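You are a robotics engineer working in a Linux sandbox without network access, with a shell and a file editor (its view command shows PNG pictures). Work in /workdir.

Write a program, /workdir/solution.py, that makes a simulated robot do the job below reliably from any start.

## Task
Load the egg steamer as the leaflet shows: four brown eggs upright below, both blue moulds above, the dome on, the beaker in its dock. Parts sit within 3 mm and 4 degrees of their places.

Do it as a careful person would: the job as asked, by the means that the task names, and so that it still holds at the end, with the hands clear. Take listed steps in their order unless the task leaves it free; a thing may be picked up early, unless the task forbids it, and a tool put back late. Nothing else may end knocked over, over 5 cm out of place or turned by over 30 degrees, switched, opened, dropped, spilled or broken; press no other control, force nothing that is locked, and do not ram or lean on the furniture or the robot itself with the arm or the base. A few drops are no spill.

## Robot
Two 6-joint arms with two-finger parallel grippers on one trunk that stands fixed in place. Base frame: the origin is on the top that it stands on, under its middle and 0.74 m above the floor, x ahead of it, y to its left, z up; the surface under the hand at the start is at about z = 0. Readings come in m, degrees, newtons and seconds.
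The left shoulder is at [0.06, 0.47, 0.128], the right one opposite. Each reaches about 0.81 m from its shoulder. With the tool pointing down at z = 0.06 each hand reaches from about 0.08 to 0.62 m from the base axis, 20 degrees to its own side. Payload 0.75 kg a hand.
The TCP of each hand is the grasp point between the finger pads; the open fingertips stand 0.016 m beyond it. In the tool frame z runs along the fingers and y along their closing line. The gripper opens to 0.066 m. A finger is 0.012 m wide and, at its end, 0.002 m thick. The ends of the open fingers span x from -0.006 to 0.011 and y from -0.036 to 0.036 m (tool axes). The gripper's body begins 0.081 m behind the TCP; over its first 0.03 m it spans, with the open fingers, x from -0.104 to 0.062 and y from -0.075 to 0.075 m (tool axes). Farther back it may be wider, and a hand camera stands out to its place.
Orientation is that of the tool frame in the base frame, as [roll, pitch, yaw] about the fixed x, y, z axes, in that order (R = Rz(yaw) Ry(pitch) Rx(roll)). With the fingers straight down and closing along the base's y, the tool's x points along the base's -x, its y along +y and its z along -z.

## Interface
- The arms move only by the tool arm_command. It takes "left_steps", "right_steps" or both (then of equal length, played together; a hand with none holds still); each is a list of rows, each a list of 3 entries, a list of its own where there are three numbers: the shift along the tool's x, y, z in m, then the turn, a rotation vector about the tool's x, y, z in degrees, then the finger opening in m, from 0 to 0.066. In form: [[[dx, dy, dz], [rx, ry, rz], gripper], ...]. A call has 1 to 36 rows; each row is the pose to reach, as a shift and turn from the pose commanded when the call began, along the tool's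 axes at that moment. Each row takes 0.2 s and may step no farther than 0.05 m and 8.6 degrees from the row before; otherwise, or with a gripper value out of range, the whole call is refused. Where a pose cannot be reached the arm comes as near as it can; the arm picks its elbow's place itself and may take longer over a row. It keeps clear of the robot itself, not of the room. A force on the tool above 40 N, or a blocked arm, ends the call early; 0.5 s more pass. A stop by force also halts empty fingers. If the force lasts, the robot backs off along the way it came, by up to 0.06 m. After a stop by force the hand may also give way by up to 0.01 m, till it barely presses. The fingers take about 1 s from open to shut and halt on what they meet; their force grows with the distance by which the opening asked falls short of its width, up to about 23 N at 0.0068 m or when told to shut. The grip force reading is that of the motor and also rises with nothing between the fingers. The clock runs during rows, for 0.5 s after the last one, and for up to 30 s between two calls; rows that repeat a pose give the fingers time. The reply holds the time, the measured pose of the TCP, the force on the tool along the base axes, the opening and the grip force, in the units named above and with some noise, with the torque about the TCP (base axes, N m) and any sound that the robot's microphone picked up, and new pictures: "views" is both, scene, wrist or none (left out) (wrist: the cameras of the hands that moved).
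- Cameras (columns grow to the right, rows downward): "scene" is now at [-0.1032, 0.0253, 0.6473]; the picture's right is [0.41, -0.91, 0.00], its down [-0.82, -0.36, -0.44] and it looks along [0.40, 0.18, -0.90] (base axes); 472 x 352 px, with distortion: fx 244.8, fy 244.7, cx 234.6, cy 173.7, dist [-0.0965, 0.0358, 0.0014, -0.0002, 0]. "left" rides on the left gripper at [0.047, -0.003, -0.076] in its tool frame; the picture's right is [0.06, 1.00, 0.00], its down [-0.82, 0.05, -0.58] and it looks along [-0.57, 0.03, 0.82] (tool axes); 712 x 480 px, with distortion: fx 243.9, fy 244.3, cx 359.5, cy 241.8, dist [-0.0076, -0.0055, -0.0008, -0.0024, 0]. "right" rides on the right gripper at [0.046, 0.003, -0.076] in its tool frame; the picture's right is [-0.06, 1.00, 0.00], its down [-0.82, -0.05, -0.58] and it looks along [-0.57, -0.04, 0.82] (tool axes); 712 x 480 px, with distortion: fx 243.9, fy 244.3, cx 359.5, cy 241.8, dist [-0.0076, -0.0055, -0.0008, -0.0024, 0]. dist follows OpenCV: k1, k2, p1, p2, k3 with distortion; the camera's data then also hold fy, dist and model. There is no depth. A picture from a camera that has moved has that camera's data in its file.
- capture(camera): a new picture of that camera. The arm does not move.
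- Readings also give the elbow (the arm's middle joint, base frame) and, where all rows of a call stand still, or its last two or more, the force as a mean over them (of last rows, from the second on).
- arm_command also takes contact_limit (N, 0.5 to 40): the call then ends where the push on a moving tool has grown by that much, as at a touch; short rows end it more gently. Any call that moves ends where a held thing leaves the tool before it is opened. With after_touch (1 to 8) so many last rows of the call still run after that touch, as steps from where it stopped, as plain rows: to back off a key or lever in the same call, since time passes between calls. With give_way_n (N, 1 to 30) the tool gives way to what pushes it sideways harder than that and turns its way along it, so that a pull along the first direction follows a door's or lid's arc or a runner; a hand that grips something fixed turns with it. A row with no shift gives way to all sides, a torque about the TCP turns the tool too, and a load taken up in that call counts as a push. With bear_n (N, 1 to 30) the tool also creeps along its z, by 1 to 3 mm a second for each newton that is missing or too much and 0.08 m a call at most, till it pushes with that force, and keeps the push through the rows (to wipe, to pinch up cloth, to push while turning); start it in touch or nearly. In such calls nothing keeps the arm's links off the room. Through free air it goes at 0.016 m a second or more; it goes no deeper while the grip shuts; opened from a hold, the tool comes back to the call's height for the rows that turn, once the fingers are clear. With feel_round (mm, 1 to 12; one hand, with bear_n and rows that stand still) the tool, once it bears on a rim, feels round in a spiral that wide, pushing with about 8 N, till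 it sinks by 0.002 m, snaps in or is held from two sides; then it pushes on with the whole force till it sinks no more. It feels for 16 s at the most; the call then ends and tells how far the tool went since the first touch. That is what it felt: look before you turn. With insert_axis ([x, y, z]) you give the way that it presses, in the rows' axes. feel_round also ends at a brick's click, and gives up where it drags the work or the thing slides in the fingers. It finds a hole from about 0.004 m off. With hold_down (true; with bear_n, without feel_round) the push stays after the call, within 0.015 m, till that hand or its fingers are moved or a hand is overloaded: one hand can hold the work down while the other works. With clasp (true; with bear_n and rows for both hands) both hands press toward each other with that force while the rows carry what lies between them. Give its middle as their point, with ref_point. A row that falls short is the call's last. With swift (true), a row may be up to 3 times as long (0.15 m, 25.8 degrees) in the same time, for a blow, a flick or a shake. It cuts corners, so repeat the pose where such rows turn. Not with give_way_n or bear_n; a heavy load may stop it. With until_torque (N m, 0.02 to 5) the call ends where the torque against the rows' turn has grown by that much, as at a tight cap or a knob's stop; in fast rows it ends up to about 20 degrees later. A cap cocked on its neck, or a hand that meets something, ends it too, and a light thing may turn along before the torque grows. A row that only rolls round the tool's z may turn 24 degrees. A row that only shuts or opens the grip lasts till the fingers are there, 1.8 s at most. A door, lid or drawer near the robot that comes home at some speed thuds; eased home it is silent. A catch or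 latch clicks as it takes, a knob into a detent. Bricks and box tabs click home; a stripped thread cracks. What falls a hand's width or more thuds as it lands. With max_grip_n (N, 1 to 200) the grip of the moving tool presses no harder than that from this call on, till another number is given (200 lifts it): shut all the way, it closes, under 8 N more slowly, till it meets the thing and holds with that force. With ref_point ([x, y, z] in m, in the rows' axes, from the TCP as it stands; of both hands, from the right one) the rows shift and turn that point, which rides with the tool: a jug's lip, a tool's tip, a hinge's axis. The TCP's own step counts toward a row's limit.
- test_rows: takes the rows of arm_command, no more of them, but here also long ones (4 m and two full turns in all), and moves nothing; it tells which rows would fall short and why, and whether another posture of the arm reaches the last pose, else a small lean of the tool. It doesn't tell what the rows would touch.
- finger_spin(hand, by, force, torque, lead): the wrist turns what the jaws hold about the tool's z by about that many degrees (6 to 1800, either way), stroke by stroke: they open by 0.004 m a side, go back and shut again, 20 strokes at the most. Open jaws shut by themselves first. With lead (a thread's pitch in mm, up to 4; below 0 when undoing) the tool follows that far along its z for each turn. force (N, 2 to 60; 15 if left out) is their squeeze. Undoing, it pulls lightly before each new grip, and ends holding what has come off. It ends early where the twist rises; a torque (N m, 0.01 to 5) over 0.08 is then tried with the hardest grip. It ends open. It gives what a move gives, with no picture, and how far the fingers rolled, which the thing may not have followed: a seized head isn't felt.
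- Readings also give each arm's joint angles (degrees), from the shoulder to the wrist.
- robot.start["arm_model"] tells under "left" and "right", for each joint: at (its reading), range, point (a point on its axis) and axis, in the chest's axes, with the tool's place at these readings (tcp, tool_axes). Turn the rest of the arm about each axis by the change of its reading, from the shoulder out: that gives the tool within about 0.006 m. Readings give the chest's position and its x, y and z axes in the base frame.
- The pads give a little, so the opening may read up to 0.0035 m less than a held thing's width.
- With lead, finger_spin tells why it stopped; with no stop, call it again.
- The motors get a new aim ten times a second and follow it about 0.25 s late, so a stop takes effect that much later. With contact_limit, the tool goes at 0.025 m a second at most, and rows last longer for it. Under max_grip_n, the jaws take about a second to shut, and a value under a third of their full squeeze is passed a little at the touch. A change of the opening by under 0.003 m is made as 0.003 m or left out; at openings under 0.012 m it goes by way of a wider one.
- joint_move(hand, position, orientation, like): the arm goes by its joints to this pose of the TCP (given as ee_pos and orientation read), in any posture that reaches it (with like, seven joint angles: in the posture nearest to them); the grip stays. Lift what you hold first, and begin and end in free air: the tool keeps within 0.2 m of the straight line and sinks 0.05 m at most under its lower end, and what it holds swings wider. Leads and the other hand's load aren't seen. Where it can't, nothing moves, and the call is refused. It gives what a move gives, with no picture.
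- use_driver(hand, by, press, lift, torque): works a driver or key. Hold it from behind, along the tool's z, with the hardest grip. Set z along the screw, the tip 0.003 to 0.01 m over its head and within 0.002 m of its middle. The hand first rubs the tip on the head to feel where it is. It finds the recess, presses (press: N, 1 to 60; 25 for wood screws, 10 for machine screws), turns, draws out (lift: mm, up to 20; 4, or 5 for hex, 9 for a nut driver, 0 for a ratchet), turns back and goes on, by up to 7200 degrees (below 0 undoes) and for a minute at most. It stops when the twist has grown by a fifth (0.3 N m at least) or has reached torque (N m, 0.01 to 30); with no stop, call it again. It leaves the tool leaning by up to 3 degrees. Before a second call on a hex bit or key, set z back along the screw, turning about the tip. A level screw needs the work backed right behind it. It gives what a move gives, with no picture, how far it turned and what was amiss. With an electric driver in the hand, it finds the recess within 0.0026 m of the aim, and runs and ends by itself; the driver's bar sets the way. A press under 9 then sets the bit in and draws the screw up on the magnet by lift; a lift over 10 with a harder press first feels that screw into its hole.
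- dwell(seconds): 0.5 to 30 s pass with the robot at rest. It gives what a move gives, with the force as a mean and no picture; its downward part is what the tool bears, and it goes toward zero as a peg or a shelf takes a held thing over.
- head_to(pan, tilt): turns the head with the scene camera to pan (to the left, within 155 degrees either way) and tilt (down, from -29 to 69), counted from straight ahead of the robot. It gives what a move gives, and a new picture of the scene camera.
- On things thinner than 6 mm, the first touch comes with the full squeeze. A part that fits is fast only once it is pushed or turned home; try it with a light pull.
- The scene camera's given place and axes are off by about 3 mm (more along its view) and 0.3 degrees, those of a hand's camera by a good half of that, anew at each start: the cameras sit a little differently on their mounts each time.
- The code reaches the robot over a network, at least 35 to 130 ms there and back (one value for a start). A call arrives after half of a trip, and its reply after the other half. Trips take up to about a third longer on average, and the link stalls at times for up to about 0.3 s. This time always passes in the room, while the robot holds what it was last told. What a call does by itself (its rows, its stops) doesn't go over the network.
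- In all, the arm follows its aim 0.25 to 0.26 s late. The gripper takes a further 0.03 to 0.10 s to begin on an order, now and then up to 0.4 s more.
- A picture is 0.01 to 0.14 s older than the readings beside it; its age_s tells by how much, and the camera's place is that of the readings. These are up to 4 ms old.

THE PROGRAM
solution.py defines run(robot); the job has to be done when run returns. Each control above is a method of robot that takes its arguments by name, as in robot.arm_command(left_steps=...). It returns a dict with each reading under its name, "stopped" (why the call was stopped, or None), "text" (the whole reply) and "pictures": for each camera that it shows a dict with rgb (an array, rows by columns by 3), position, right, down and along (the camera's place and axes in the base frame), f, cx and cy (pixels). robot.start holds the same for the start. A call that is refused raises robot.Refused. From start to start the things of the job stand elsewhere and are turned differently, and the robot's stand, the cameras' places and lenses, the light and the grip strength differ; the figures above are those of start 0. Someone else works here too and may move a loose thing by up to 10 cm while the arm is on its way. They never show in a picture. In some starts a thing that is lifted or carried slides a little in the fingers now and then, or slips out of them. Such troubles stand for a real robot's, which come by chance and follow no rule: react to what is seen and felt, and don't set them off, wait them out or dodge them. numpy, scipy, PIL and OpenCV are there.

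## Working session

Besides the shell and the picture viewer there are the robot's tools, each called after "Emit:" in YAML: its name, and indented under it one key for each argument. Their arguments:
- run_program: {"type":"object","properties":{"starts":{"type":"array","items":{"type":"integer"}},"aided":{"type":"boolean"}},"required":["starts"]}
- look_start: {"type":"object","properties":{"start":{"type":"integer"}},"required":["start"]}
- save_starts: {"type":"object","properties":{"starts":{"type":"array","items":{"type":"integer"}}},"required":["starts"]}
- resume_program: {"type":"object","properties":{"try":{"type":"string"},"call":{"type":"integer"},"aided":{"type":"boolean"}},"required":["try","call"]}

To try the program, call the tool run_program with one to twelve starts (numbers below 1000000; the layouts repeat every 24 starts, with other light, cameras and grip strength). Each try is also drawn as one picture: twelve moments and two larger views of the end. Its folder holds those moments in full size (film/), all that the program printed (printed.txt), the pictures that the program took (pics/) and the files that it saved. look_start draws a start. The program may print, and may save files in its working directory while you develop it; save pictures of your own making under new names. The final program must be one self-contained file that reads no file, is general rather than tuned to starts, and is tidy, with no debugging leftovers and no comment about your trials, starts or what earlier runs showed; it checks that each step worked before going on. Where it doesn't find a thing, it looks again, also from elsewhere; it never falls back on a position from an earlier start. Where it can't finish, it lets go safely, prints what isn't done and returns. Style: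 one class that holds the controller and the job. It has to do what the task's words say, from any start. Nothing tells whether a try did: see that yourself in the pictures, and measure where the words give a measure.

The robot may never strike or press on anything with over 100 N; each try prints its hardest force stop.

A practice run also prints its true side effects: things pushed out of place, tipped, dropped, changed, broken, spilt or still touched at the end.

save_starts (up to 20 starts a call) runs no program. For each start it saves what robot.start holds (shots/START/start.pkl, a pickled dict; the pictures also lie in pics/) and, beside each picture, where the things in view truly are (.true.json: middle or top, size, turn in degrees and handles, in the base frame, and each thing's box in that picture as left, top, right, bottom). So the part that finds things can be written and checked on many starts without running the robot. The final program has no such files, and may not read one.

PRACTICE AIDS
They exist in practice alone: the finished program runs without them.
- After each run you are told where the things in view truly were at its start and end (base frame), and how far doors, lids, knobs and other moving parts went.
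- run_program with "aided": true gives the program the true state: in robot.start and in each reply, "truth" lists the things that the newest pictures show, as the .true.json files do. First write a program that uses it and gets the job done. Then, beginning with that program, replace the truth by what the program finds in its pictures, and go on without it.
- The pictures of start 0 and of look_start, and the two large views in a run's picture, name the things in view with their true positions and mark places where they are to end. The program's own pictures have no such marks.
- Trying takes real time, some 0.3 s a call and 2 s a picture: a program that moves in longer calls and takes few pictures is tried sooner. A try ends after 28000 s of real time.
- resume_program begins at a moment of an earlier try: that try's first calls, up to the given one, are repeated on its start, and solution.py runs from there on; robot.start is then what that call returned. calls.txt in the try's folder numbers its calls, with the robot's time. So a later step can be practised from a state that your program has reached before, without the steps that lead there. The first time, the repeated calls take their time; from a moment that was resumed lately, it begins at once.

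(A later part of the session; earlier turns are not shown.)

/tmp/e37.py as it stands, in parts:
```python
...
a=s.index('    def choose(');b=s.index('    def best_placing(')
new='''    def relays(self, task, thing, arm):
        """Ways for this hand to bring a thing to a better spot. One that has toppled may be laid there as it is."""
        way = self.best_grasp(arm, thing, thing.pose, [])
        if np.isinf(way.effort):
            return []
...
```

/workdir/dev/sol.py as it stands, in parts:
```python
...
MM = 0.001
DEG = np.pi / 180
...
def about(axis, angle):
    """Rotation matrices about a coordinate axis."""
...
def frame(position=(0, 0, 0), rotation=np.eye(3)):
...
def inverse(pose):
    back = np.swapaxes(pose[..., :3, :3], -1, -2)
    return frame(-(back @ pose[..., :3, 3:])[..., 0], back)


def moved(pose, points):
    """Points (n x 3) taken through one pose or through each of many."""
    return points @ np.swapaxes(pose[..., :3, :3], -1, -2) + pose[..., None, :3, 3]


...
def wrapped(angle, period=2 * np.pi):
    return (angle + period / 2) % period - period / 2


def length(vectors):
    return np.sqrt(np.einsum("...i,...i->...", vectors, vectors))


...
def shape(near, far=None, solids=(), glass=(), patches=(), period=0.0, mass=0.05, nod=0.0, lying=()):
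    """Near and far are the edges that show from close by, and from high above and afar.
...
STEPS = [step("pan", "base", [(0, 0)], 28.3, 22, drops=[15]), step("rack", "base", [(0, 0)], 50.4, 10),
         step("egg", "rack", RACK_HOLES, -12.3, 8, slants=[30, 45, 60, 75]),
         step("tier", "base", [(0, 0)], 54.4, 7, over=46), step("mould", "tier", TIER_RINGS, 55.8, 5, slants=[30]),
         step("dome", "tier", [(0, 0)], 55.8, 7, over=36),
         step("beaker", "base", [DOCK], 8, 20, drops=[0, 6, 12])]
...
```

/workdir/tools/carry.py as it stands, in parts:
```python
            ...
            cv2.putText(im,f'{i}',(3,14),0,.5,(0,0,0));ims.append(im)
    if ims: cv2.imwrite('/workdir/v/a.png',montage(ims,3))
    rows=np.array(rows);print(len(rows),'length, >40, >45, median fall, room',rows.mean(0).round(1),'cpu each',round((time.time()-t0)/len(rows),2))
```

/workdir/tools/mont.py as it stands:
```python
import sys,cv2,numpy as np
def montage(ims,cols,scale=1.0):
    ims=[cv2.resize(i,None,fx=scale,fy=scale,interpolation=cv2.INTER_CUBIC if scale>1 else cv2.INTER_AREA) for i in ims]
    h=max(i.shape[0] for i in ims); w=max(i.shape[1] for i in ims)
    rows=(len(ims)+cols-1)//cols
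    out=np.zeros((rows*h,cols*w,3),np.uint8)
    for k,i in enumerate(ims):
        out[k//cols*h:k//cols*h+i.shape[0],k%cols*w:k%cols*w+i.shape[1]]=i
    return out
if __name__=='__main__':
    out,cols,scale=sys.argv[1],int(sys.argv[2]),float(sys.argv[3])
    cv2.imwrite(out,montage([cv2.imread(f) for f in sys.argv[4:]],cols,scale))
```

Emit:
run_program:
  starts: [201,202,203,204,205,206,207,208,209,210,211,212]

```text
start 201: the program ran to its end; ended at 482 s after 301 calls; force stops 0; side effects: none; picture: runs/050_start201/film.png
truly, at the start (base frame, m): egg steamer base middle [0.389, 0.19, 0.031], turned -84.0 degrees; water pan middle [0.264, 0.383, 0.01], turned -92.0 degrees; egg rack middle [0.422, 0.414, 0.025], turned -94.0 degrees; brown egg middle [0.129, 0.123, 0.028], turned 7.0 degrees; brown egg middle [0.079, 0.056, 0.028], turned -110.0 degrees; brown egg middle [0.223, -0.044, 0.031], turned -80.0 degrees; brown egg middle [0.14, -0.122, 0.028], turned 5.0 degrees; upper tier middle [0.415, -0.011, 0.045], turned -88.0 degrees; blue egg bite mould middle [0.105, 0.261, 0.015], turned -93.0 degrees; blue egg bite mould middle [0.233, 0.24, 0.015], turned -130.0 degrees; steamer dome middle [0.249, 0.55, 0.034], turned 154.0 degrees; water beaker middle [0.245, 0.112, 0.03], turned 52.0 degrees; waffle iron base middle [0.382, -0.54, 0.045], turned -90.0 degrees; upper waffle plate middle [0.44, -0.355, 0.023], turned -90.0 degrees; lower waffle plate middle [0.305, -0.355, 0.006], turned -90.0 degrees; leaflet middle [0.619, -0.51, 0.133], turned -90.0 degrees
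truly, at the end (base frame, m): egg steamer base middle [0.389, 0.19, 0.031], turned -84.0 degrees; water pan middle [0.387, 0.211, 0.038], turned -84.0 degrees; egg rack middle [0.387, 0.212, 0.075], turned -84.0 degrees; brown egg middle [0.42, 0.182, 0.066], turned -132.0 degrees; brown egg middle [0.353, 0.243, 0.066], turned -42.0 degrees; brown egg middle [0.36, 0.176, 0.066], turned 76.0 degrees; upper tier middle [0.387, 0.212, 0.099], turned -84.0 degrees; blue egg bite mould middle [0.383, 0.247, 0.125], turned -63.0 degrees; blue egg bite mould middle [0.392, 0.177, 0.125], turned -138.0 degrees; steamer dome middle [0.388, 0.212, 0.144], turned 95.0 degrees; water beaker middle [0.397, 0.11, 0.038], turned 5.0 degrees; clamp knob middle [0.21, -0.45, 0.011], turned -90.0 degrees; pin cap middle [0.205, -0.39, 0.009], turned -90.0 degrees; waffle iron base middle [0.382, -0.54, 0.045], turned -90.0 degrees; lower waffle plate middle [0.305, -0.355, 0.006], turned -90.0 degrees; lamp cap middle [0.205, -0.33, 0.008], turned -90.0 degrees
The steamer is loaded.

start 202: the program ran to its end; ended at 501 s after 302 calls; force stops 0; side effects: none; picture: runs/050_start202/film.png
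truly, at the start (base frame, m): egg steamer base middle [0.368, 0.238, 0.031], turned -96.0 degrees; water pan middle [0.265, 0.435, 0.01], turned -90.0 degrees; egg rack middle [0.42, 0.44, 0.025], turned -90.0 degrees; brown egg middle [0.221, 0.262, 0.028], turned -22.0 degrees; brown egg middle [0.115, 0.207, 0.028], turned 154.0 degrees; brown egg middle [0.231, 0.011, 0.031], turned -90.0 degrees; brown egg middle [0.299, 0.011, 0.031], turned -90.0 degrees; upper tier middle [0.415, 0.024, 0.045], turned -98.0 degrees; blue egg bite mould middle [0.135, 0.126, 0.015], turned 63.0 degrees; blue egg bite mould middle [0.112, -0.021, 0.015], turned -37.0 degrees; steamer dome middle [0.299, 0.615, 0.034], turned 43.0 degrees; water beaker middle [0.16, 0.382, 0.03], turned 92.0 degrees; waffle iron base middle [0.382, -0.49, 0.045], turned -90.0 degrees; leaflet middle [0.619, -0.46, 0.133], turned -90.0 degrees; upper waffle plate middle [0.44, -0.305, 0.023], turned -90.0 degrees; lower waffle plate middle [0.305, -0.305, 0.006], turned -90.0 degrees
truly, at the end (base frame, m): egg steamer base middle [0.368, 0.238, 0.031], turned -96.0 degrees; water pan middle [0.37, 0.259, 0.038], turned -95.0 degrees; egg rack middle [0.371, 0.26, 0.075], turned -96.0 degrees; brown egg middle [0.397, 0.223, 0.067], turned -167.0 degrees; brown egg middle [0.337, 0.229, 0.067], turned -19.0 degrees; brown egg middle [0.345, 0.297, 0.067], turned -86.0 degrees; upper tier middle [0.371, 0.261, 0.099], turned -96.0 degrees; blue egg bite mould middle [0.375, 0.298, 0.125], turned 80.0 degrees; blue egg bite mould middle [0.367, 0.226, 0.125], turned -27.0 degrees; steamer dome middle [0.371, 0.261, 0.144], turned -96.0 degrees; water beaker middle [0.36, 0.158, 0.038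], turned 66.0 degrees; clamp knob middle [0.21, -0.4, 0.011], turned -90.0 degrees; waffle iron base middle [0.382, -0.49, 0.045], turned -90.0 degrees; pin cap middle [0.205, -0.34, 0.009], turned -90.0 degrees; drip tray middle [0.267, -0.64, 0.01], turned -90.0 degrees; lower waffle plate middle [0.305, -0.305, 0.006], turned -90.0 degrees
Trouble: the fingers shut to 0.0005 m on the mould
The steamer is loaded.

start 203: the program ran to its end; ended at 508 s after 305 calls; force stops 0; side effects: none; picture: runs/050_start203/film.png
truly, at the start (base frame, m): egg steamer base middle [0.391, 0.229, 0.031], turned -86.0 degrees; water pan middle [0.272, 0.435, 0.01], turned -93.0 degrees; egg rack middle [0.42, 0.44, 0.025], turned -90.0 degrees; brown egg middle [0.243, 0.252, 0.028], turned 115.0 degrees; brown egg middle [0.116, 0.073, 0.028], turned 52.0 degrees; brown egg middle [0.243, -0.01, 0.031], turned -87.0 degrees; brown egg middle [0.203, -0.104, 0.028], turned 5.0 degrees; upper tier middle [0.43, 0.03, 0.045], turned -90.0 degrees; blue egg bite mould middle [0.124, 0.356, 0.015], turned 118.0 degrees; blue egg bite mould middle [0.138, 0.253, 0.015], turned -44.0 degrees; steamer dome middle [0.335, 0.616, 0.034], turned -146.0 degrees; water beaker middle [0.223, 0.174, 0.03], turned -23.0 degrees; waffle iron base middle [0.382, -0.49, 0.045], turned -90.0 degrees; leaflet middle [0.619, -0.46, 0.133], turned -90.0 degrees; upper waffle plate middle [0.44, -0.305, 0.023], turned -90.0 degrees; lower waffle plate middle [0.305, -0.305, 0.006], turned -90.0 degrees
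truly, at the end (base frame, m): egg steamer base middle [0.391, 0.229, 0.031], turned -86.0 degrees; water pan middle [0.388, 0.252, 0.038], turned 94.0 degrees; egg rack middle [0.39, 0.252, 0.075], turned -86.0 degrees; brown egg middle [0.422, 0.22, 0.066], turned 142.0 degrees; brown egg middle [0.358, 0.284, 0.066], turned -41.0 degrees; brown egg middle [0.363, 0.216, 0.066], turned 75.0 degrees; upper tier middle [0.389, 0.253, 0.099], turned -87.0 degrees; blue egg bite mould middle [0.386, 0.289, 0.125], turned 113.0 degrees; blue egg bite mould middle [0.392, 0.216, 0.125], turned -22.0 degrees; steamer dome middle [0.388, 0.253, 0.144], turned 93.0 degrees; water beaker middle [0.396, 0.15, 0.038], turned -55.0 degrees; clamp knob middle [0.21, -0.4, 0.011], turned -90.0 degrees; waffle iron base middle [0.382, -0.49, 0.045], turned -90.0 degrees; pin cap middle [0.205, -0.34, 0.009], turned -90.0 degrees; drip tray middle [0.267, -0.64, 0.01], turned -90.0 degrees; lower waffle plate middle [0.305, -0.305, 0.006], turned -90.0 degrees
Trouble: the mould doesn't sit well
The steamer is loaded.

start 204: the program ran to its end; ended at 476 s after 294 calls; force stops 0; side effects: none; picture: runs/050_start204/film.png
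truly, at the start (base frame, m): egg steamer base middle [0.386, 0.129, 0.031], turned -85.0 degrees; water pan middle [0.27, 0.346, 0.01], turned 76.0 degrees; egg rack middle [0.42, 0.34, 0.025], turned -90.0 degrees; brown egg middle [0.165, 0.004, 0.028], turned -9.0 degrees; brown egg middle [0.062, -0.088, 0.028], turned -62.0 degrees; brown egg middle [0.165, 0.212, 0.028], turned 49.0 degrees; brown egg middle [0.305, -0.116, 0.031], turned -89.0 degrees; upper tier middle [0.432, -0.072, 0.045], turned -89.0 degrees; blue egg bite mould middle [0.167, 0.127, 0.015], turned -10.0 degrees; blue egg bite mould middle [0.068, 0.243, 0.015], turned 102.0 degrees; steamer dome middle [0.399, 0.523, 0.034], turned 4.0 degrees; water beaker middle [0.257, 0.213, 0.03], turned 24.0 degrees; wooden egg holder middle [0.27, -0.083, 0.01], turned -89.0 degrees; waffle iron top middle [0.344, -0.24, 0.012], turned -90.0 degrees; leaflet middle [0.614, 0.189, 0.133], turned -91.0 degrees; lamp cap middle [0.205, -0.38, 0.008], turned -90.0 degrees
truly, at the end (base frame, m): egg steamer base middle [0.386, 0.129, 0.031], turned -85.0 degrees; egg rack middle [0.384, 0.152, 0.075], turned -84.0 degrees; brown egg middle [0.411, 0.189, 0.066], turned 72.0 degrees; brown egg middle [0.351, 0.183, 0.067], turned -10.0 degrees; brown egg middle [0.358, 0.115, 0.067], turned -32.0 degrees; upper tier middle [0.382, 0.153, 0.099], turned -85.0 degrees; blue egg bite mould middle [0.38, 0.189, 0.125], turned 18.0 degrees; blue egg bite mould middle [0.386, 0.118, 0.125], turned 139.0 degrees; steamer dome middle [0.382, 0.153, 0.144], turned -85.0 degrees; water beaker middle [0.393, 0.05, 0.038], turned 27.0 degrees; clamp knob middle [0.21, -0.5, 0.011], turned -90.0 degrees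; pin cap middle [0.205, -0.44, 0.009], turned -90.0 degrees; lower waffle plate middle [0.305, -0.405, 0.006], turned -90.0 degrees; lamp cap middle [0.205, -0.38, 0.008], turned -90.0 degrees; waffle iron base middle [0.382, -0.59, 0.045], turned -90.0 degrees; upper waffle plate middle [0.44, -0.405, 0.023], turned -90.0 degrees
The steamer is loaded.

start 205: the program ran to its end; ended at 520 s after 315 calls; force stops 0; side effects: none; picture: runs/050_start205/film.png
truly, at the start (base frame, m): egg steamer base middle [0.384, 0.135, 0.031], turned -90.0 degrees; water pan middle [0.28, 0.34, 0.01], turned -91.0 degrees; egg rack middle [0.427, 0.327, 0.025], turned -92.0 degrees; brown egg middle [0.16, 0.138, 0.028], turned 56.0 degrees; brown egg middle [0.091, 0.13, 0.028], turned 174.0 degrees; brown egg middle [0.154, 0.215, 0.028], turned -139.0 degrees; brown egg middle [0.138, -0.091, 0.028], turned 19.0 degrees; upper tier middle [0.416, -0.072, 0.045], turned -99.0 degrees; blue egg bite mould middle [0.229, 0.212, 0.015], turned -89.0 degrees; blue egg bite mould middle [0.241, 0.118, 0.015], turned -92.0 degrees; steamer dome middle [0.383, 0.517, 0.034], turned -44.0 degrees; water beaker middle [0.237, 0.052, 0.03], turned -109.0 degrees; wooden egg holder middle [0.265, -0.055, 0.01], turned -90.0 degrees; waffle iron top middle [0.344, -0.24, 0.012], turned -90.0 degrees; leaflet middle [0.613, 0.165, 0.133], turned -88.0 degrees; lamp cap middle [0.205, -0.38, 0.008], turned -90.0 degrees
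truly, at the end (base frame, m): egg steamer base middle [0.384, 0.135, 0.031], turned -90.0 degrees; egg rack middle [0.384, 0.157, 0.075], turned -90.0 degrees; brown egg middle [0.354, 0.191, 0.067], turned -142.0 degrees; brown egg middle [0.354, 0.123, 0.066], turned 112.0 degrees; upper tier middle [0.384, 0.157, 0.099], turned -90.0 degrees; blue egg bite mould middle [0.383, 0.122, 0.125], turned -81.0 degrees; blue egg bite mould middle [0.384, 0.193, 0.125], turned -100.0 degrees; steamer dome middle [0.384, 0.157, 0.144], turned -90.0 degrees; water beaker middle [0.383, 0.056, 0.038], turned -109.0 degrees; clamp knob middle [0.21, -0.5, 0.011], turned -90.0 degrees; pin cap middle [0.205, -0.44, 0.009], turned -90.0 degrees; lamp cap middle [0.205, -0.38, 0.008], turned -90.0 degrees; lower waffle plate middle [0.305, -0.405, 0.006], turned -90.0 degrees; waffle iron base middle [0.382, -0.59, 0.045], turned -90.0 degrees; upper waffle plate middle [0.44, -0.405, 0.023], turned -90.0 degrees; waffle iron top middle [0.344, -0.24, 0.012], turned -90.0 degrees
The steamer is loaded.

start 206: the program ran to its end; ended at 568 s after 329 calls; force stops 0; side effects: none; picture: runs/050_start206/film.png
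truly, at the start (base frame, m): egg steamer base middle [0.379, 0.23, 0.031], turned -93.0 degrees; water pan middle [0.259, 0.434, 0.01], turned -103.0 degrees; egg rack middle [0.416, 0.444, 0.025], turned -88.0 degrees; brown egg middle [0.128, 0.307, 0.028], turned -29.0 degrees; brown egg middle [0.165, 0.126, 0.028], turned 6.0 degrees; brown egg middle [0.259, 0.252, 0.028], turned 95.0 degrees; brown egg middle [0.079, 0.106, 0.028], turned 23.0 degrees; upper tier middle [0.409, 0.03, 0.045], turned -92.0 degrees; blue egg bite mould middle [0.23, 0.315, 0.015], turned -90.0 degrees; blue egg bite mould middle [0.194, -0.1, 0.015], turned 8.0 degrees; steamer dome middle [0.295, 0.623, 0.034], turned 89.0 degrees; water beaker middle [0.235, 0.163, 0.03], turned -97.0 degrees; waffle iron base middle [0.382, -0.49, 0.045], turned -90.0 degrees; leaflet middle [0.619, -0.46, 0.133], turned -90.0 degrees; upper waffle plate middle [0.44, -0.305, 0.023], turned -90.0 degrees; lower waffle plate middle [0.305, -0.305, 0.006], turned -90.0 degrees
truly, at the end (base frame, m): egg steamer base middle [0.379, 0.23, 0.031], turned -93.0 degrees; water pan middle [0.38, 0.252, 0.038], turned -92.0 degrees; egg rack middle [0.381, 0.253, 0.075], turned -92.0 degrees; brown egg middle [0.349, 0.22, 0.067], turned 117.0 degrees; brown egg middle [0.409, 0.218, 0.066], turned 68.0 degrees; brown egg middle [0.352, 0.288, 0.067], turned 82.0 degrees; upper tier middle [0.38, 0.252, 0.099], turned -93.0 degrees; blue egg bite mould middle [0.378, 0.217, 0.125], turned -108.0 degrees; blue egg bite mould middle [0.381, 0.289, 0.125], turned 30.0 degrees; steamer dome middle [0.381, 0.252, 0.144], turned 87.0 degrees; water beaker middle [0.374, 0.149, 0.038], turned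 -128.0 degrees; clamp knob middle [0.21, -0.4, 0.011], turned -90.0 degrees; waffle iron base middle [0.382, -0.49, 0.045], turned -90.0 degrees; pin cap middle [0.205, -0.34, 0.009], turned -90.0 degrees; drip tray middle [0.267, -0.64, 0.01], turned -90.0 degrees; lower waffle plate middle [0.305, -0.305, 0.006], turned -90.0 degrees
Trouble: the egg isn't where it was
The steamer is loaded.

start 207: the program ran to its end; ended at 549 s after 324 calls; force stops 0; side effects: none; picture: runs/050_start207/film.png
truly, at the start (base frame, m): egg steamer base middle [0.349, 0.137, 0.031], turned -85.0 degrees; water pan middle [0.262, 0.363, 0.01], turned -101.0 degrees; egg rack middle [0.42, 0.34, 0.025], turned -90.0 degrees; brown egg middle [0.152, 0.147, 0.028], turned 16.0 degrees; brown egg middle [0.132, -0.147, 0.028], turned -75.0 degrees; brown egg middle [0.105, -0.042, 0.028], turned 17.0 degrees; brown egg middle [0.211, -0.197, 0.028], turned 116.0 degrees; upper tier middle [0.427, -0.094, 0.045], turned -91.0 degrees; blue egg bite mould middle [0.217, 0.231, 0.015], turned 21.0 degrees; blue egg bite mould middle [0.096, 0.274, 0.015], turned -102.0 degrees; steamer dome middle [0.35, 0.519, 0.034], turned -7.0 degrees; water beaker middle [0.224, 0.124, 0.03], turned -20.0 degrees; wooden egg holder middle [0.265, -0.055, 0.01], turned -90.0 degrees; waffle iron top middle [0.344, -0.24, 0.012], turned -90.0 degrees; leaflet middle [0.612, 0.195, 0.133], turned -92.0 degrees; lamp cap middle [0.205, -0.38, 0.008], turned -90.0 degrees
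truly, at the end (base frame, m): egg steamer base middle [0.349, 0.137, 0.031], turned -85.0 degrees; egg rack middle [0.348, 0.159, 0.075], turned -85.0 degrees; brown egg middle [0.315, 0.19, 0.066], turned -40.0 degrees; brown egg middle [0.321, 0.123, 0.066], turned -173.0 degrees; upper tier middle [0.347, 0.159, 0.099], turned -85.0 degrees; blue egg bite mould middle [0.35, 0.123, 0.125], turned 23.0 degrees; blue egg bite mould middle [0.344, 0.194, 0.125], turned -79.0 degrees; steamer dome middle [0.347, 0.158, 0.144], turned -85.0 degrees; water beaker middle [0.357, 0.057, 0.038], turned 9.0 degrees; clamp knob middle [0.21, -0.5, 0.011], turned -90.0 degrees; pin cap middle [0.205, -0.44, 0.009], turned -90.0 degrees; lower waffle plate middle [0.305, -0.405, 0.006], turned -90.0 degrees; lamp cap middle [0.205, -0.38, 0.008], turned -90.0 degrees; waffle iron base middle [0.382, -0.59, 0.045], turned -90.0 degrees; upper waffle plate middle [0.44, -0.405, 0.023], turned -90.0 degrees; waffle iron top middle [0.344, -0.24, 0.012], turned -90.0 degrees
The steamer is loaded.

start 208: the program ran to its end; ended at 577 s after 337 calls; force stops 0; side effects: none; picture: runs/050_start208/film.png
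truly, at the start (base frame, m): egg steamer base middle [0.37, 0.138, 0.031], turned -92.0 degrees; water pan middle [0.243, 0.401, 0.01], turned 119.0 degrees; egg rack middle [0.417, 0.334, 0.025], turned -91.0 degrees; brown egg middle [0.066, -0.096, 0.028], turned -96.0 degrees; brown egg middle [0.224, 0.072, 0.028], turned -14.0 degrees; brown egg middle [0.165, -0.087, 0.028], turned 115.0 degrees; brown egg middle [0.312, -0.088, 0.031], turned -87.0 degrees; upper tier middle [0.424, -0.076, 0.045], turned -89.0 degrees; blue egg bite mould middle [0.143, 0.189, 0.015], turned 2.0 degrees; blue egg bite mould middle [0.244, 0.174, 0.015], turned -78.0 degrees; steamer dome middle [0.452, 0.51, 0.034], turned -77.0 degrees; water beaker middle [0.126, 0.028, 0.03], turned -175.0 degrees; wooden egg holder middle [0.277, -0.055, 0.01], turned -87.0 degrees; waffle iron top middle [0.344, -0.24, 0.012], turned -90.0 degrees; leaflet middle [0.612, 0.157, 0.133], turned -89.0 degrees; lower waffle plate middle [0.305, -0.405, 0.006], turned -90.0 degrees
truly, at the end (base frame, m): egg steamer base middle [0.37, 0.138, 0.031], turned -92.0 degrees; egg rack middle [0.371, 0.159, 0.075], turned -92.0 degrees; brown egg middle [0.342, 0.195, 0.067], turned -9.0 degrees; brown egg middle [0.339, 0.127, 0.066], turned -70.0 degrees; upper tier middle [0.372, 0.16, 0.099], turned -93.0 degrees; blue egg bite mould middle [0.374, 0.196, 0.125], turned 12.0 degrees; blue egg bite mould middle [0.371, 0.123, 0.125], turned -111.0 degrees; steamer dome middle [0.372, 0.159, 0.144], turned -93.0 degrees; water beaker middle [0.367, 0.057, 0.038], turned 171.0 degrees; clamp knob middle [0.21, -0.5, 0.011], turned -90.0 degrees; pin cap middle [0.205, -0.44, 0.009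], turned -90.0 degrees; lower waffle plate middle [0.305, -0.405, 0.006], turned -90.0 degrees; lamp cap middle [0.205, -0.38, 0.008], turned -90.0 degrees; waffle iron base middle [0.382, -0.59, 0.045], turned -90.0 degrees; upper waffle plate middle [0.44, -0.405, 0.023], turned -90.0 degrees; waffle iron top middle [0.344, -0.24, 0.012], turned -90.0 degrees
The steamer is loaded.

start 209: the program ran to its end; ended at 490 s after 310 calls; force stops 0; side effects: none; picture: runs/050_start209/film.png
truly, at the start (base frame, m): egg steamer base middle [0.375, 0.237, 0.031], turned -94.0 degrees; water pan middle [0.239, 0.434, 0.01], turned -80.0 degrees; egg rack middle [0.424, 0.441, 0.025], turned -87.0 degrees; brown egg middle [0.111, 0.151, 0.028], turned -105.0 degrees; brown egg middle [0.312, 0.067, 0.031], turned -95.0 degrees; brown egg middle [0.072, 0.073, 0.028], turned 42.0 degrees; brown egg middle [0.038, 0.15, 0.028], turned -116.0 degrees; upper tier middle [0.467, 0.016, 0.045], turned -103.0 degrees; blue egg bite mould middle [0.115, 0.325, 0.015], turned 110.0 degrees; blue egg bite mould middle [0.096, 0.246, 0.015], turned 16.0 degrees; steamer dome middle [0.266, 0.601, 0.034], turned -7.0 degrees; water beaker middle [0.249, 0.194, 0.03], turned 80.0 degrees; waffle iron base middle [0.382, -0.49, 0.045], turned -90.0 degrees; leaflet middle [0.619, -0.46, 0.133], turned -90.0 degrees; upper waffle plate middle [0.44, -0.305, 0.023], turned -90.0 degrees; lower waffle plate middle [0.305, -0.305, 0.006], turned -90.0 degrees
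truly, at the end (base frame, m): egg steamer base middle [0.375, 0.237, 0.031], turned -94.0 degrees; water pan middle [0.376, 0.259, 0.038], turned 87.0 degrees; egg rack middle [0.377, 0.259, 0.075], turned -94.0 degrees; brown egg middle [0.405, 0.223, 0.066], turned -94.0 degrees; brown egg middle [0.345, 0.227, 0.067], turned 136.0 degrees; brown egg middle [0.35, 0.295, 0.066], turned -48.0 degrees; upper tier middle [0.377, 0.259, 0.099], turned -94.0 degrees; blue egg bite mould middle [0.374, 0.223, 0.125], turned 130.0 degrees; blue egg bite mould middle [0.379, 0.294, 0.125], turned 30.0 degrees; steamer dome middle [0.377, 0.259, 0.144], turned -94.0 degrees; water beaker middle [0.37, 0.157, 0.038], turned 87.0 degrees; clamp knob middle [0.21, -0.4, 0.011], turned -90.0 degrees; waffle iron base middle [0.382, -0.49, 0.045], turned -90.0 degrees; pin cap middle [0.205, -0.34, 0.009], turned -90.0 degrees; drip tray middle [0.267, -0.64, 0.01], turned -90.0 degrees; lower waffle plate middle [0.305, -0.305, 0.006], turned -90.0 degrees
The steamer is loaded.

start 210: the program ran to its end; ended at 502 s after 315 calls; force stops 0; side effects: none; picture: runs/050_start210/film.png
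truly, at the start (base frame, m): egg steamer base middle [0.402, 0.297, 0.031], turned -85.0 degrees; water pan middle [0.272, 0.495, 0.01], turned 10.0 degrees; egg rack middle [0.451, 0.659, 0.025], turned -78.0 degrees; brown egg middle [0.226, 0.116, 0.031], turned -73.0 degrees; brown egg middle [0.116, 0.117, 0.028], turned -15.0 degrees; brown egg middle [0.151, 0.289, 0.028], turned 69.0 degrees; brown egg middle [0.311, 0.07, 0.031], turned -73.0 degrees; upper tier middle [0.43, 0.08, 0.045], turned -90.0 degrees; blue egg bite mould middle [0.252, 0.373, 0.015], turned -91.0 degrees; blue egg bite mould middle [0.243, 0.286, 0.015], turned 148.0 degrees; steamer dome middle [0.235, 0.674, 0.034], turned -20.0 degrees; water beaker middle [0.276, 0.209, 0.03], turned -98.0 degrees; waffle iron base middle [0.382, -0.44, 0.045], turned -90.0 degrees; overflow ring middle [0.42, -0.615, 0.005], turned -90.0 degrees; leaflet middle [0.619, -0.41, 0.133], turned -90.0 degrees; drip tray middle [0.267, -0.59, 0.01], turned -90.0 degrees
truly, at the end (base frame, m): egg steamer base middle [0.402, 0.297, 0.031], turned -86.0 degrees; water pan middle [0.402, 0.32, 0.038], turned -86.0 degrees; egg rack middle [0.4, 0.32, 0.075], turned -85.0 degrees; brown egg middle [0.372, 0.284, 0.066], turned 71.0 degrees; brown egg middle [0.432, 0.289, 0.067], turned 101.0 degrees; brown egg middle [0.367, 0.352, 0.067], turned -52.0 degrees; upper tier middle [0.4, 0.321, 0.099], turned -86.0 degrees; blue egg bite mould middle [0.402, 0.285, 0.125], turned -115.0 degrees; blue egg bite mould middle [0.398, 0.357, 0.125], turned 138.0 degrees; steamer dome middle [0.4, 0.32, 0.144], turned -86.0 degrees; water beaker middle [0.409, 0.218, 0.038], turned -117.0 degrees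; waffle iron base middle [0.382, -0.44, 0.045], turned -90.0 degrees; clamp knob middle [0.21, -0.35, 0.011], turned -90.0 degrees; drip tray middle [0.267, -0.59, 0.01], turned -90.0 degrees; pin cap middle [0.205, -0.29, 0.009], turned -90.0 degrees; hinge pin middle [0.257, -0.685, 0.008], turned -90.0 degrees
The steamer is loaded.

start 211: the program ran to its end; ended at 671 s after 414 calls; force stops 0; side effects: none; picture: runs/050_start211/film.png
truly, at the start (base frame, m): egg steamer base middle [0.366, 0.128, 0.031], turned -94.0 degrees; water pan middle [0.245, 0.359, 0.01], turned -31.0 degrees; egg rack middle [0.413, 0.324, 0.025], turned -91.0 degrees; brown egg middle [0.117, 0.001, 0.028], turned -172.0 degrees; brown egg middle [0.114, 0.242, 0.028], turned -171.0 degrees; brown egg middle [0.148, -0.139, 0.028], turned -117.0 degrees; brown egg middle [0.299, -0.089, 0.031], turned -90.0 degrees; upper tier middle [0.413, -0.088, 0.045], turned -91.0 degrees; blue egg bite mould middle [0.227, 0.217, 0.015], turned -166.0 degrees; blue egg bite mould middle [0.213, 0.072, 0.015], turned 101.0 degrees; steamer dome middle [0.426, 0.503, 0.034], turned 16.0 degrees; water beaker middle [0.22, -0.198, 0.03], turned 10.0 degrees; wooden egg holder middle [0.265, -0.055, 0.01], turned -90.0 degrees; waffle iron top middle [0.344, -0.24, 0.012], turned -90.0 degrees; leaflet middle [0.605, 0.168, 0.133], turned -90.0 degrees; lower waffle plate middle [0.305, -0.405, 0.006], turned -90.0 degrees
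truly, at the end (base frame, m): egg steamer base middle [0.366, 0.128, 0.031], turned -94.0 degrees; egg rack middle [0.368, 0.151, 0.075], turned -94.0 degrees; brown egg middle [0.396, 0.115, 0.066], turned -139.0 degrees; brown egg middle [0.336, 0.119, 0.067], turned -45.0 degrees; brown egg middle [0.341, 0.187, 0.066], turned -72.0 degrees; upper tier middle [0.366, 0.151, 0.099], turned -94.0 degrees; blue egg bite mould middle [0.363, 0.115, 0.125], turned -141.0 degrees; blue egg bite mould middle [0.368, 0.187, 0.125], turned 111.0 degrees; steamer dome middle [0.365, 0.151, 0.144], turned -94.0 degrees; water beaker middle [0.36, 0.048, 0.038], turned 21.0 degrees; clamp knob middle [0.21, -0.5, 0.011], turned -90.0 degrees; pin cap middle [0.205, -0.44, 0.009], turned -90.0 degrees; lamp cap middle [0.205, -0.38, 0.008], turned -90.0 degrees; lower waffle plate middle [0.305, -0.405, 0.006], turned -90.0 degrees; waffle iron base middle [0.382, -0.59, 0.045], turned -90.0 degrees; upper waffle plate middle [0.44, -0.405, 0.023], turned -90.0 degrees
Trouble: the egg doesn't sit well
Trouble: the left arm was stopped: stopped in row 4 (left hand): the held thing left the tool; the commanded pose is now the measured one
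Trouble: the mould doesn't sit well
The steamer is loaded.

start 212: the program ran to its end; ended at 644 s after 361 calls; force stops 0; side effects: none; picture: runs/050_start212/film.png
truly, at the start (base frame, m): egg steamer base middle [0.349, 0.243, 0.031], turned -83.0 degrees; water pan middle [0.24, 0.452, 0.01], turned -82.0 degrees; egg rack middle [0.424, 0.459, 0.025], turned -87.0 degrees; brown egg middle [0.232, 0.058, 0.031], turned -79.0 degrees; brown egg middle [0.051, 0.188, 0.028], turned -51.0 degrees; brown egg middle [0.092, 0.053, 0.028], turned 73.0 degrees; brown egg middle [0.312, 0.004, 0.031], turned -79.0 degrees; upper tier middle [0.438, 0.014, 0.045], turned -87.0 degrees; blue egg bite mould middle [0.15, 0.223, 0.015], turned -82.0 degrees; blue egg bite mould middle [0.118, 0.324, 0.015], turned -50.0 degrees; steamer dome middle [0.268, 0.619, 0.034], turned 8.0 degrees; water beaker middle [0.169, 0.155, 0.03], turned 16.0 degrees; waffle iron base middle [0.382, -0.49, 0.045], turned -90.0 degrees; leaflet middle [0.619, -0.46, 0.133], turned -90.0 degrees; upper waffle plate middle [0.44, -0.305, 0.023], turned -90.0 degrees; lower waffle plate middle [0.305, -0.305, 0.006], turned -90.0 degrees
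truly, at the end (base frame, m): egg steamer base middle [0.349, 0.243, 0.031], turned -83.0 degrees; water pan middle [0.347, 0.265, 0.038], turned -83.0 degrees; egg rack middle [0.347, 0.266, 0.075], turned -82.0 degrees; brown egg middle [0.382, 0.236, 0.067], turned -32.0 degrees; brown egg middle [0.322, 0.229, 0.067], turned 178.0 degrees; brown egg middle [0.313, 0.296, 0.066], turned -60.0 degrees; upper tier middle [0.346, 0.265, 0.099], turned -83.0 degrees; blue egg bite mould middle [0.34, 0.301, 0.125], turned -51.0 degrees; blue egg bite mould middle [0.35, 0.229, 0.125], turned -19.0 degrees; steamer dome middle [0.345, 0.265, 0.144], turned -83.0 degrees; water beaker middle [0.359, 0.163, 0.038], turned 17.0 degrees; clamp knob middle [0.21, -0.4, 0.011], turned -90.0 degrees; waffle iron base middle [0.382, -0.49, 0.045], turned -90.0 degrees; pin cap middle [0.205, -0.34, 0.009], turned -90.0 degrees; lower waffle plate middle [0.305, -0.305, 0.006], turned -90.0 degrees; drip tray middle [0.267, -0.64, 0.01], turned -90.0 degrees
Trouble: the left arm was stopped: stopped in row 4 (left hand): the held thing left the tool; the commanded pose is now the measured one
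Trouble: the egg has moved
The steamer is loaded.
```

```bash
cd /workdir; cmp solution.py dev/sol.py && echo same; ls runs/050_start211 runs/050_start211/film; cat runs/050_start211/printed.txt; cat tools/fin.py
```

```text
same
runs/050_start211:
calls.txt
film
film.png
pics
printed.txt
solution.py

runs/050_start211/film:
00_0s.png
01_38s.png
02_74s.png
03_110s.png
04_169s.png
05_239s.png
06_336s.png
07_438s.png
08_509s.png
09_558s.png
10_618s.png
11_671s.png
Trouble: the egg doesn't sit well
Trouble: the left arm was stopped: stopped in row 4 (left hand): the held thing left the tool; the commanded pose is now the measured one
Trouble: the mould doesn't sit well
The steamer is loaded.
"""fin.py RUNPREFIX : true end state of aided runs against the seats (mm sideways / deg tilt)"""
from rp import *
import glob,os
def check(run):
    R=load(run);T=truth_at(R,len(R.LOG)-1);b=T['base'][0]
    B=frame(np.r_[b['centre'][:2],0],about(Z,b['yaw']*DEG))@frame((-.0227,0,0));out=[]
    for task in STEPS:
        for t in T.get(task.kind,[]):
            c=moved(inverse(B),np.array([t['centre']]))[0]*1e3
            d=length(task.seats[:,:2,3]*1e3-c[:2]).min();z=c[2]-dict(pan=38,rack=75,egg=66.5,tier=99,mould=125,dome=144,beaker=38)[task.kind]
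            yaw=abs(wrapped((t['yaw']-b['yaw'])*DEG,np.pi))/DEG if SHAPES[task.kind].period else 0
            bad=d>3 or t['tilt']>3 or abs(z)>2 or yaw>3
            out.append(f"{task.kind[0]}{d:.1f}/{t['tilt']}"+(f"/z{z:.0f}/y{yaw:.0f}!!" if bad else ''))
    return run+' '+' '.join(out)
if __name__=='__main__':
    for p in sys.argv[1:]:
        for d in sorted(glob.glob(f'/workdir/runs/{p}*')): print(check(os.path.basename(d)))
```

View /workdir/runs/050_start211/film.png

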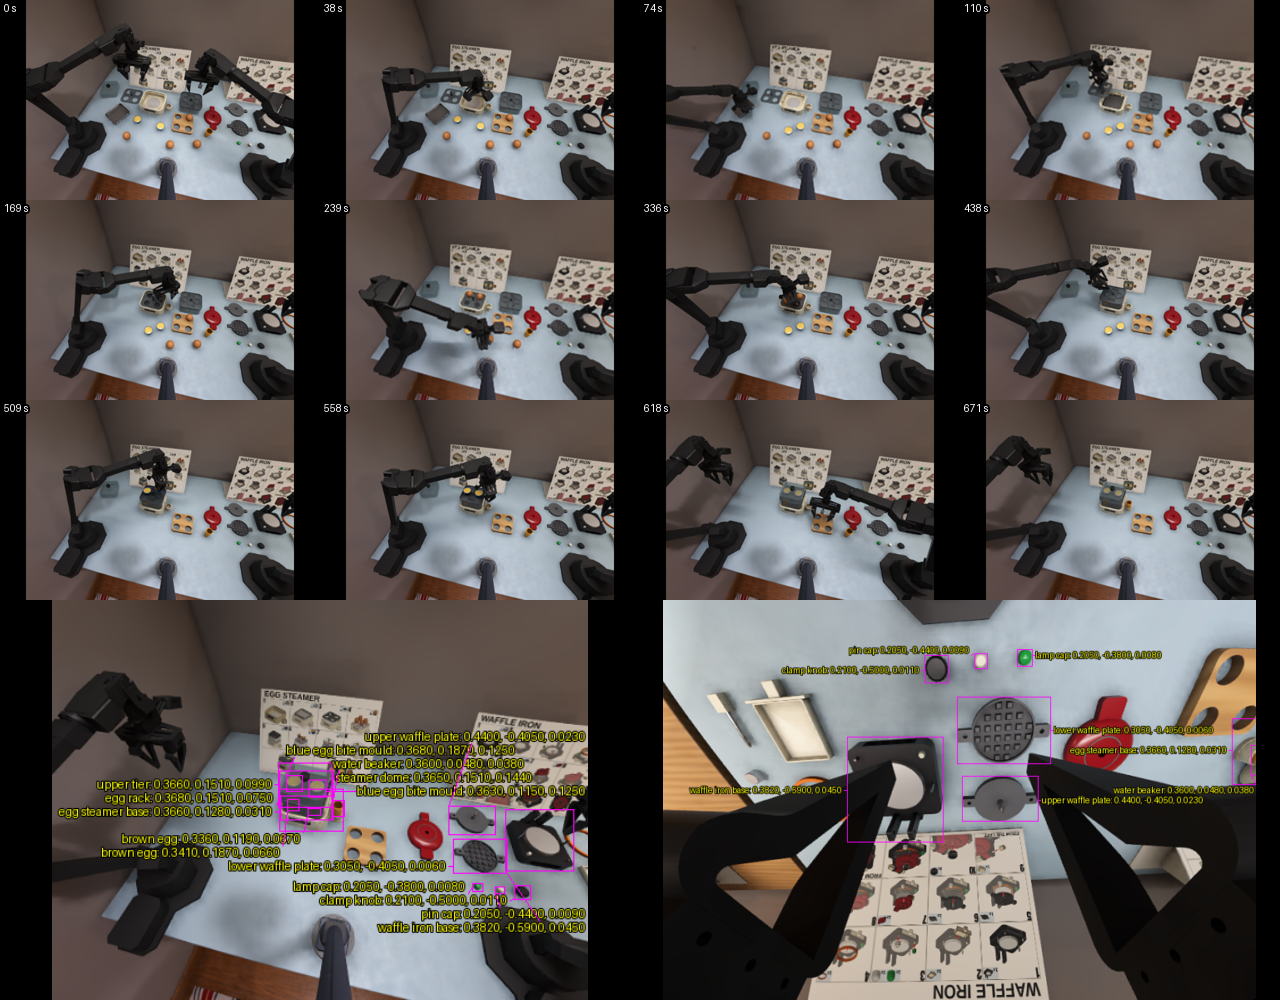

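```bash
cd /workdir; cat > tools/endcheck.py <<'E'
"""endcheck.py < lines 'start bx by yaw | kind x y z [yaw] | ...' (mm): offsets from the seats"""
from dv import *
K=dict(p='pan',r='rack',e='egg',t='tier',m='mould',d='dome',b='beaker')
for l in sys.stdin:
    if not l.strip(): continue
    h,*parts=l.split('|');s,bx,by,yaw=h.split();yaw=float(yaw)
    B=frame((float(bx)*MM,float(by)*MM,0),about(Z,yaw*DEG))@frame((-.0227,0,0));out=[]
    for p in parts:
        k,*v=p.split();v=list(map(float,v));task=next(t for t in STEPS if t.kind==K[k])
        c=moved(inverse(B),np.array([v[:3]])*MM)[0]*1e3
        d=length(task.seats[:,:2,3]*1e3-c[:2]).min();z=c[2]-dict(p=38,r=75,e=66.5,t=99,m=125,d=144,b=38)[k]
        y=abs(wrapped((v[3]-yaw)*DEG,np.pi))/DEG if len(v)>3 else 0
        out.append(f'{k}{d:.1f}'+('!!' if d>3 or abs(z)>1.5 or y>3 else ''))
    print(s,*out)
E
python3 tools/endcheck.py <<'E'
201 389 190 -84|p 387 211 38 -84|r 387 212 75 -84|e 420 182 66|e 353 243 66|e 360 176 66|t 387 212 99 -84|m 383 247 125|m 392 177 125|d 388 212 144 95|b 397 110 38
202 368 238 -96|p 370 259 38 -95|r 371 260 75 -96|e 397 223 67|e 337 229 67|e 345 297 67|t 371 261 99 -96|m 375 298 125|m 367 226 125|d 371 261 144 -96|b 360 158 38
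203 391 229 -86|p 388 252 38 94|r 390 252 75 -86|e 422 220 66|e 358 284 66|e 363 216 66|t 389 253 99 -87|m 386 289 125|m 392 216 125|d 388 253 144 93|b 396 150 38
204 386 129 -85|r 384 152 75 -84|e 411 189 66|e 351 183 67|e 358 115 67|t 382 153 99 -85|m 380 189 125|m 386 118 125|d 382 153 144 -85|b 393 50 38
205 384 135 -90|r 384 157 75 -90|e 354 191 67|e 354 123 66|t 384 157 99 -90|m 383 122 125|m 384 193 125|d 384 157 144 -90|b 383 56 38
206 379 230 -93|p 380 252 38 -92|r 381 253 75 -92|e 349 220 67|e 409 218 66|e 352 288 67|t 380 252 99 -93|m 378 217 125|m 381 289 125|d 381 252 144 87|b 374 149 38
207 349 137 -85|r 348 159 75 -85|e 315 190 66|e 321 123 66|t 347 159 99 -85|m 350 123 125|m 344 194 125|d 347 158 144 -85|b 357 57 38
208 370 138 -92|r 371 159 75 -92|e 342 195 67|e 339 127 66|t 372 160 99 -93|m 374 196 125|m 371 123 125|d 372 159 144 -93|b 367 57 38
209 375 237 -94|p 376 259 38 87|r 377 259 75 -94|e 405 223 66|e 345 227 67|e 350 295 66|t 377 259 99 -94|m 374 223 125|m 379 294 125|d 377 259 144 -94|b 370 157 38
210 402 297 -86|p 402 320 38 -86|r 400 320 75 -85|e 372 284 66|e 432 289 67|e 367 352 67|t 400 321 99 -86|m 402 285 125|m 398 357 125|d 400 320 144 -86|b 409 218 38
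211 366 128 -94|r 368 151 75 -94|e 396 115 66|e 336 119 67|e 341 187 66|t 366 151 99 -94|m 363 115 125|m 368 187 125|d 365 151 144 -94|b 360 48 38
212 349 243 -83|p 347 265 38 -83|r 347 266 75 -82|e 382 236 67|e 322 229 67|e 313 296 66|t 346 265 99 -83|m 340 301 125|m 350 229 125|d 345 265 144 -83|b 359 163 38
E
python3 - <<'E'
import cv2,glob,numpy as np
ims=[]
for d in sorted(glob.glob('/workdir/runs/050_*')):
    # the last scene picture before the tier goes on shows the four eggs; the last film frame shows the end
    f=sorted(glob.glob(d+'/film/*.png'))[-1];im=cv2.imread(f);h,w=im.shape[:2]
    im=cv2.resize(im,(320,int(320*h/w)),interpolation=cv2.INTER_AREA);cv2.putText(im,d[-3:],(3,14),0,.5,(0,255,255),1);ims.append(im)
cv2.imwrite('/workdir/v/a.png',np.vstack([np.hstack(ims[i:i+4]) for i in (0,4,8)]))
E
```

```text
201 p1.6 r0.7 e0.1 e0.3 e0.5 t0.7 m1.4 m1.6 d1.5 b0.6
202 p1.6 r0.9 e0.7 e0.9 e1.0 t0.8 m1.8 m1.3 d0.8 b0.6
203 p1.5 r0.7 e0.3 e1.0 e1.2 t1.4 m1.7 m0.3 d2.0 b1.8
204 r0.4 e0.9 e0.2 e0.9 t2.5 m1.8 m2.5 d2.5 b1.6
205 r0.7 e0.7 e0.7 t0.7 m1.0 m0.7 d0.7 b2.1
206 p0.7 r0.9 e0.6 e1.1 e0.2 t0.7 m0.4 m1.1 d1.1 b0.8
207 r1.2 e1.2 e0.9 t0.6 m0.8 m1.5 d1.6 b1.1
208 r1.7 e0.7 e1.0 t1.4 m2.1 m2.2 d2.1 b0.2
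209 p0.9 r0.8 e1.1 e1.1 e1.2 t0.8 m0.7 m1.6 d0.8 b1.0
210 p1.6 r0.5 e0.9 e1.4 e1.2 t1.4 m1.6 m1.4 d0.5 b2.2
211 r0.5 e0.9 e0.7 e1.0 t1.6 m2.1 m2.1 d2.6 b0.8
212 p0.9 r0.9 e1.9 e1.6 e0.8 t0.6 m1.9 m1.0 d1.3 b0.3
```

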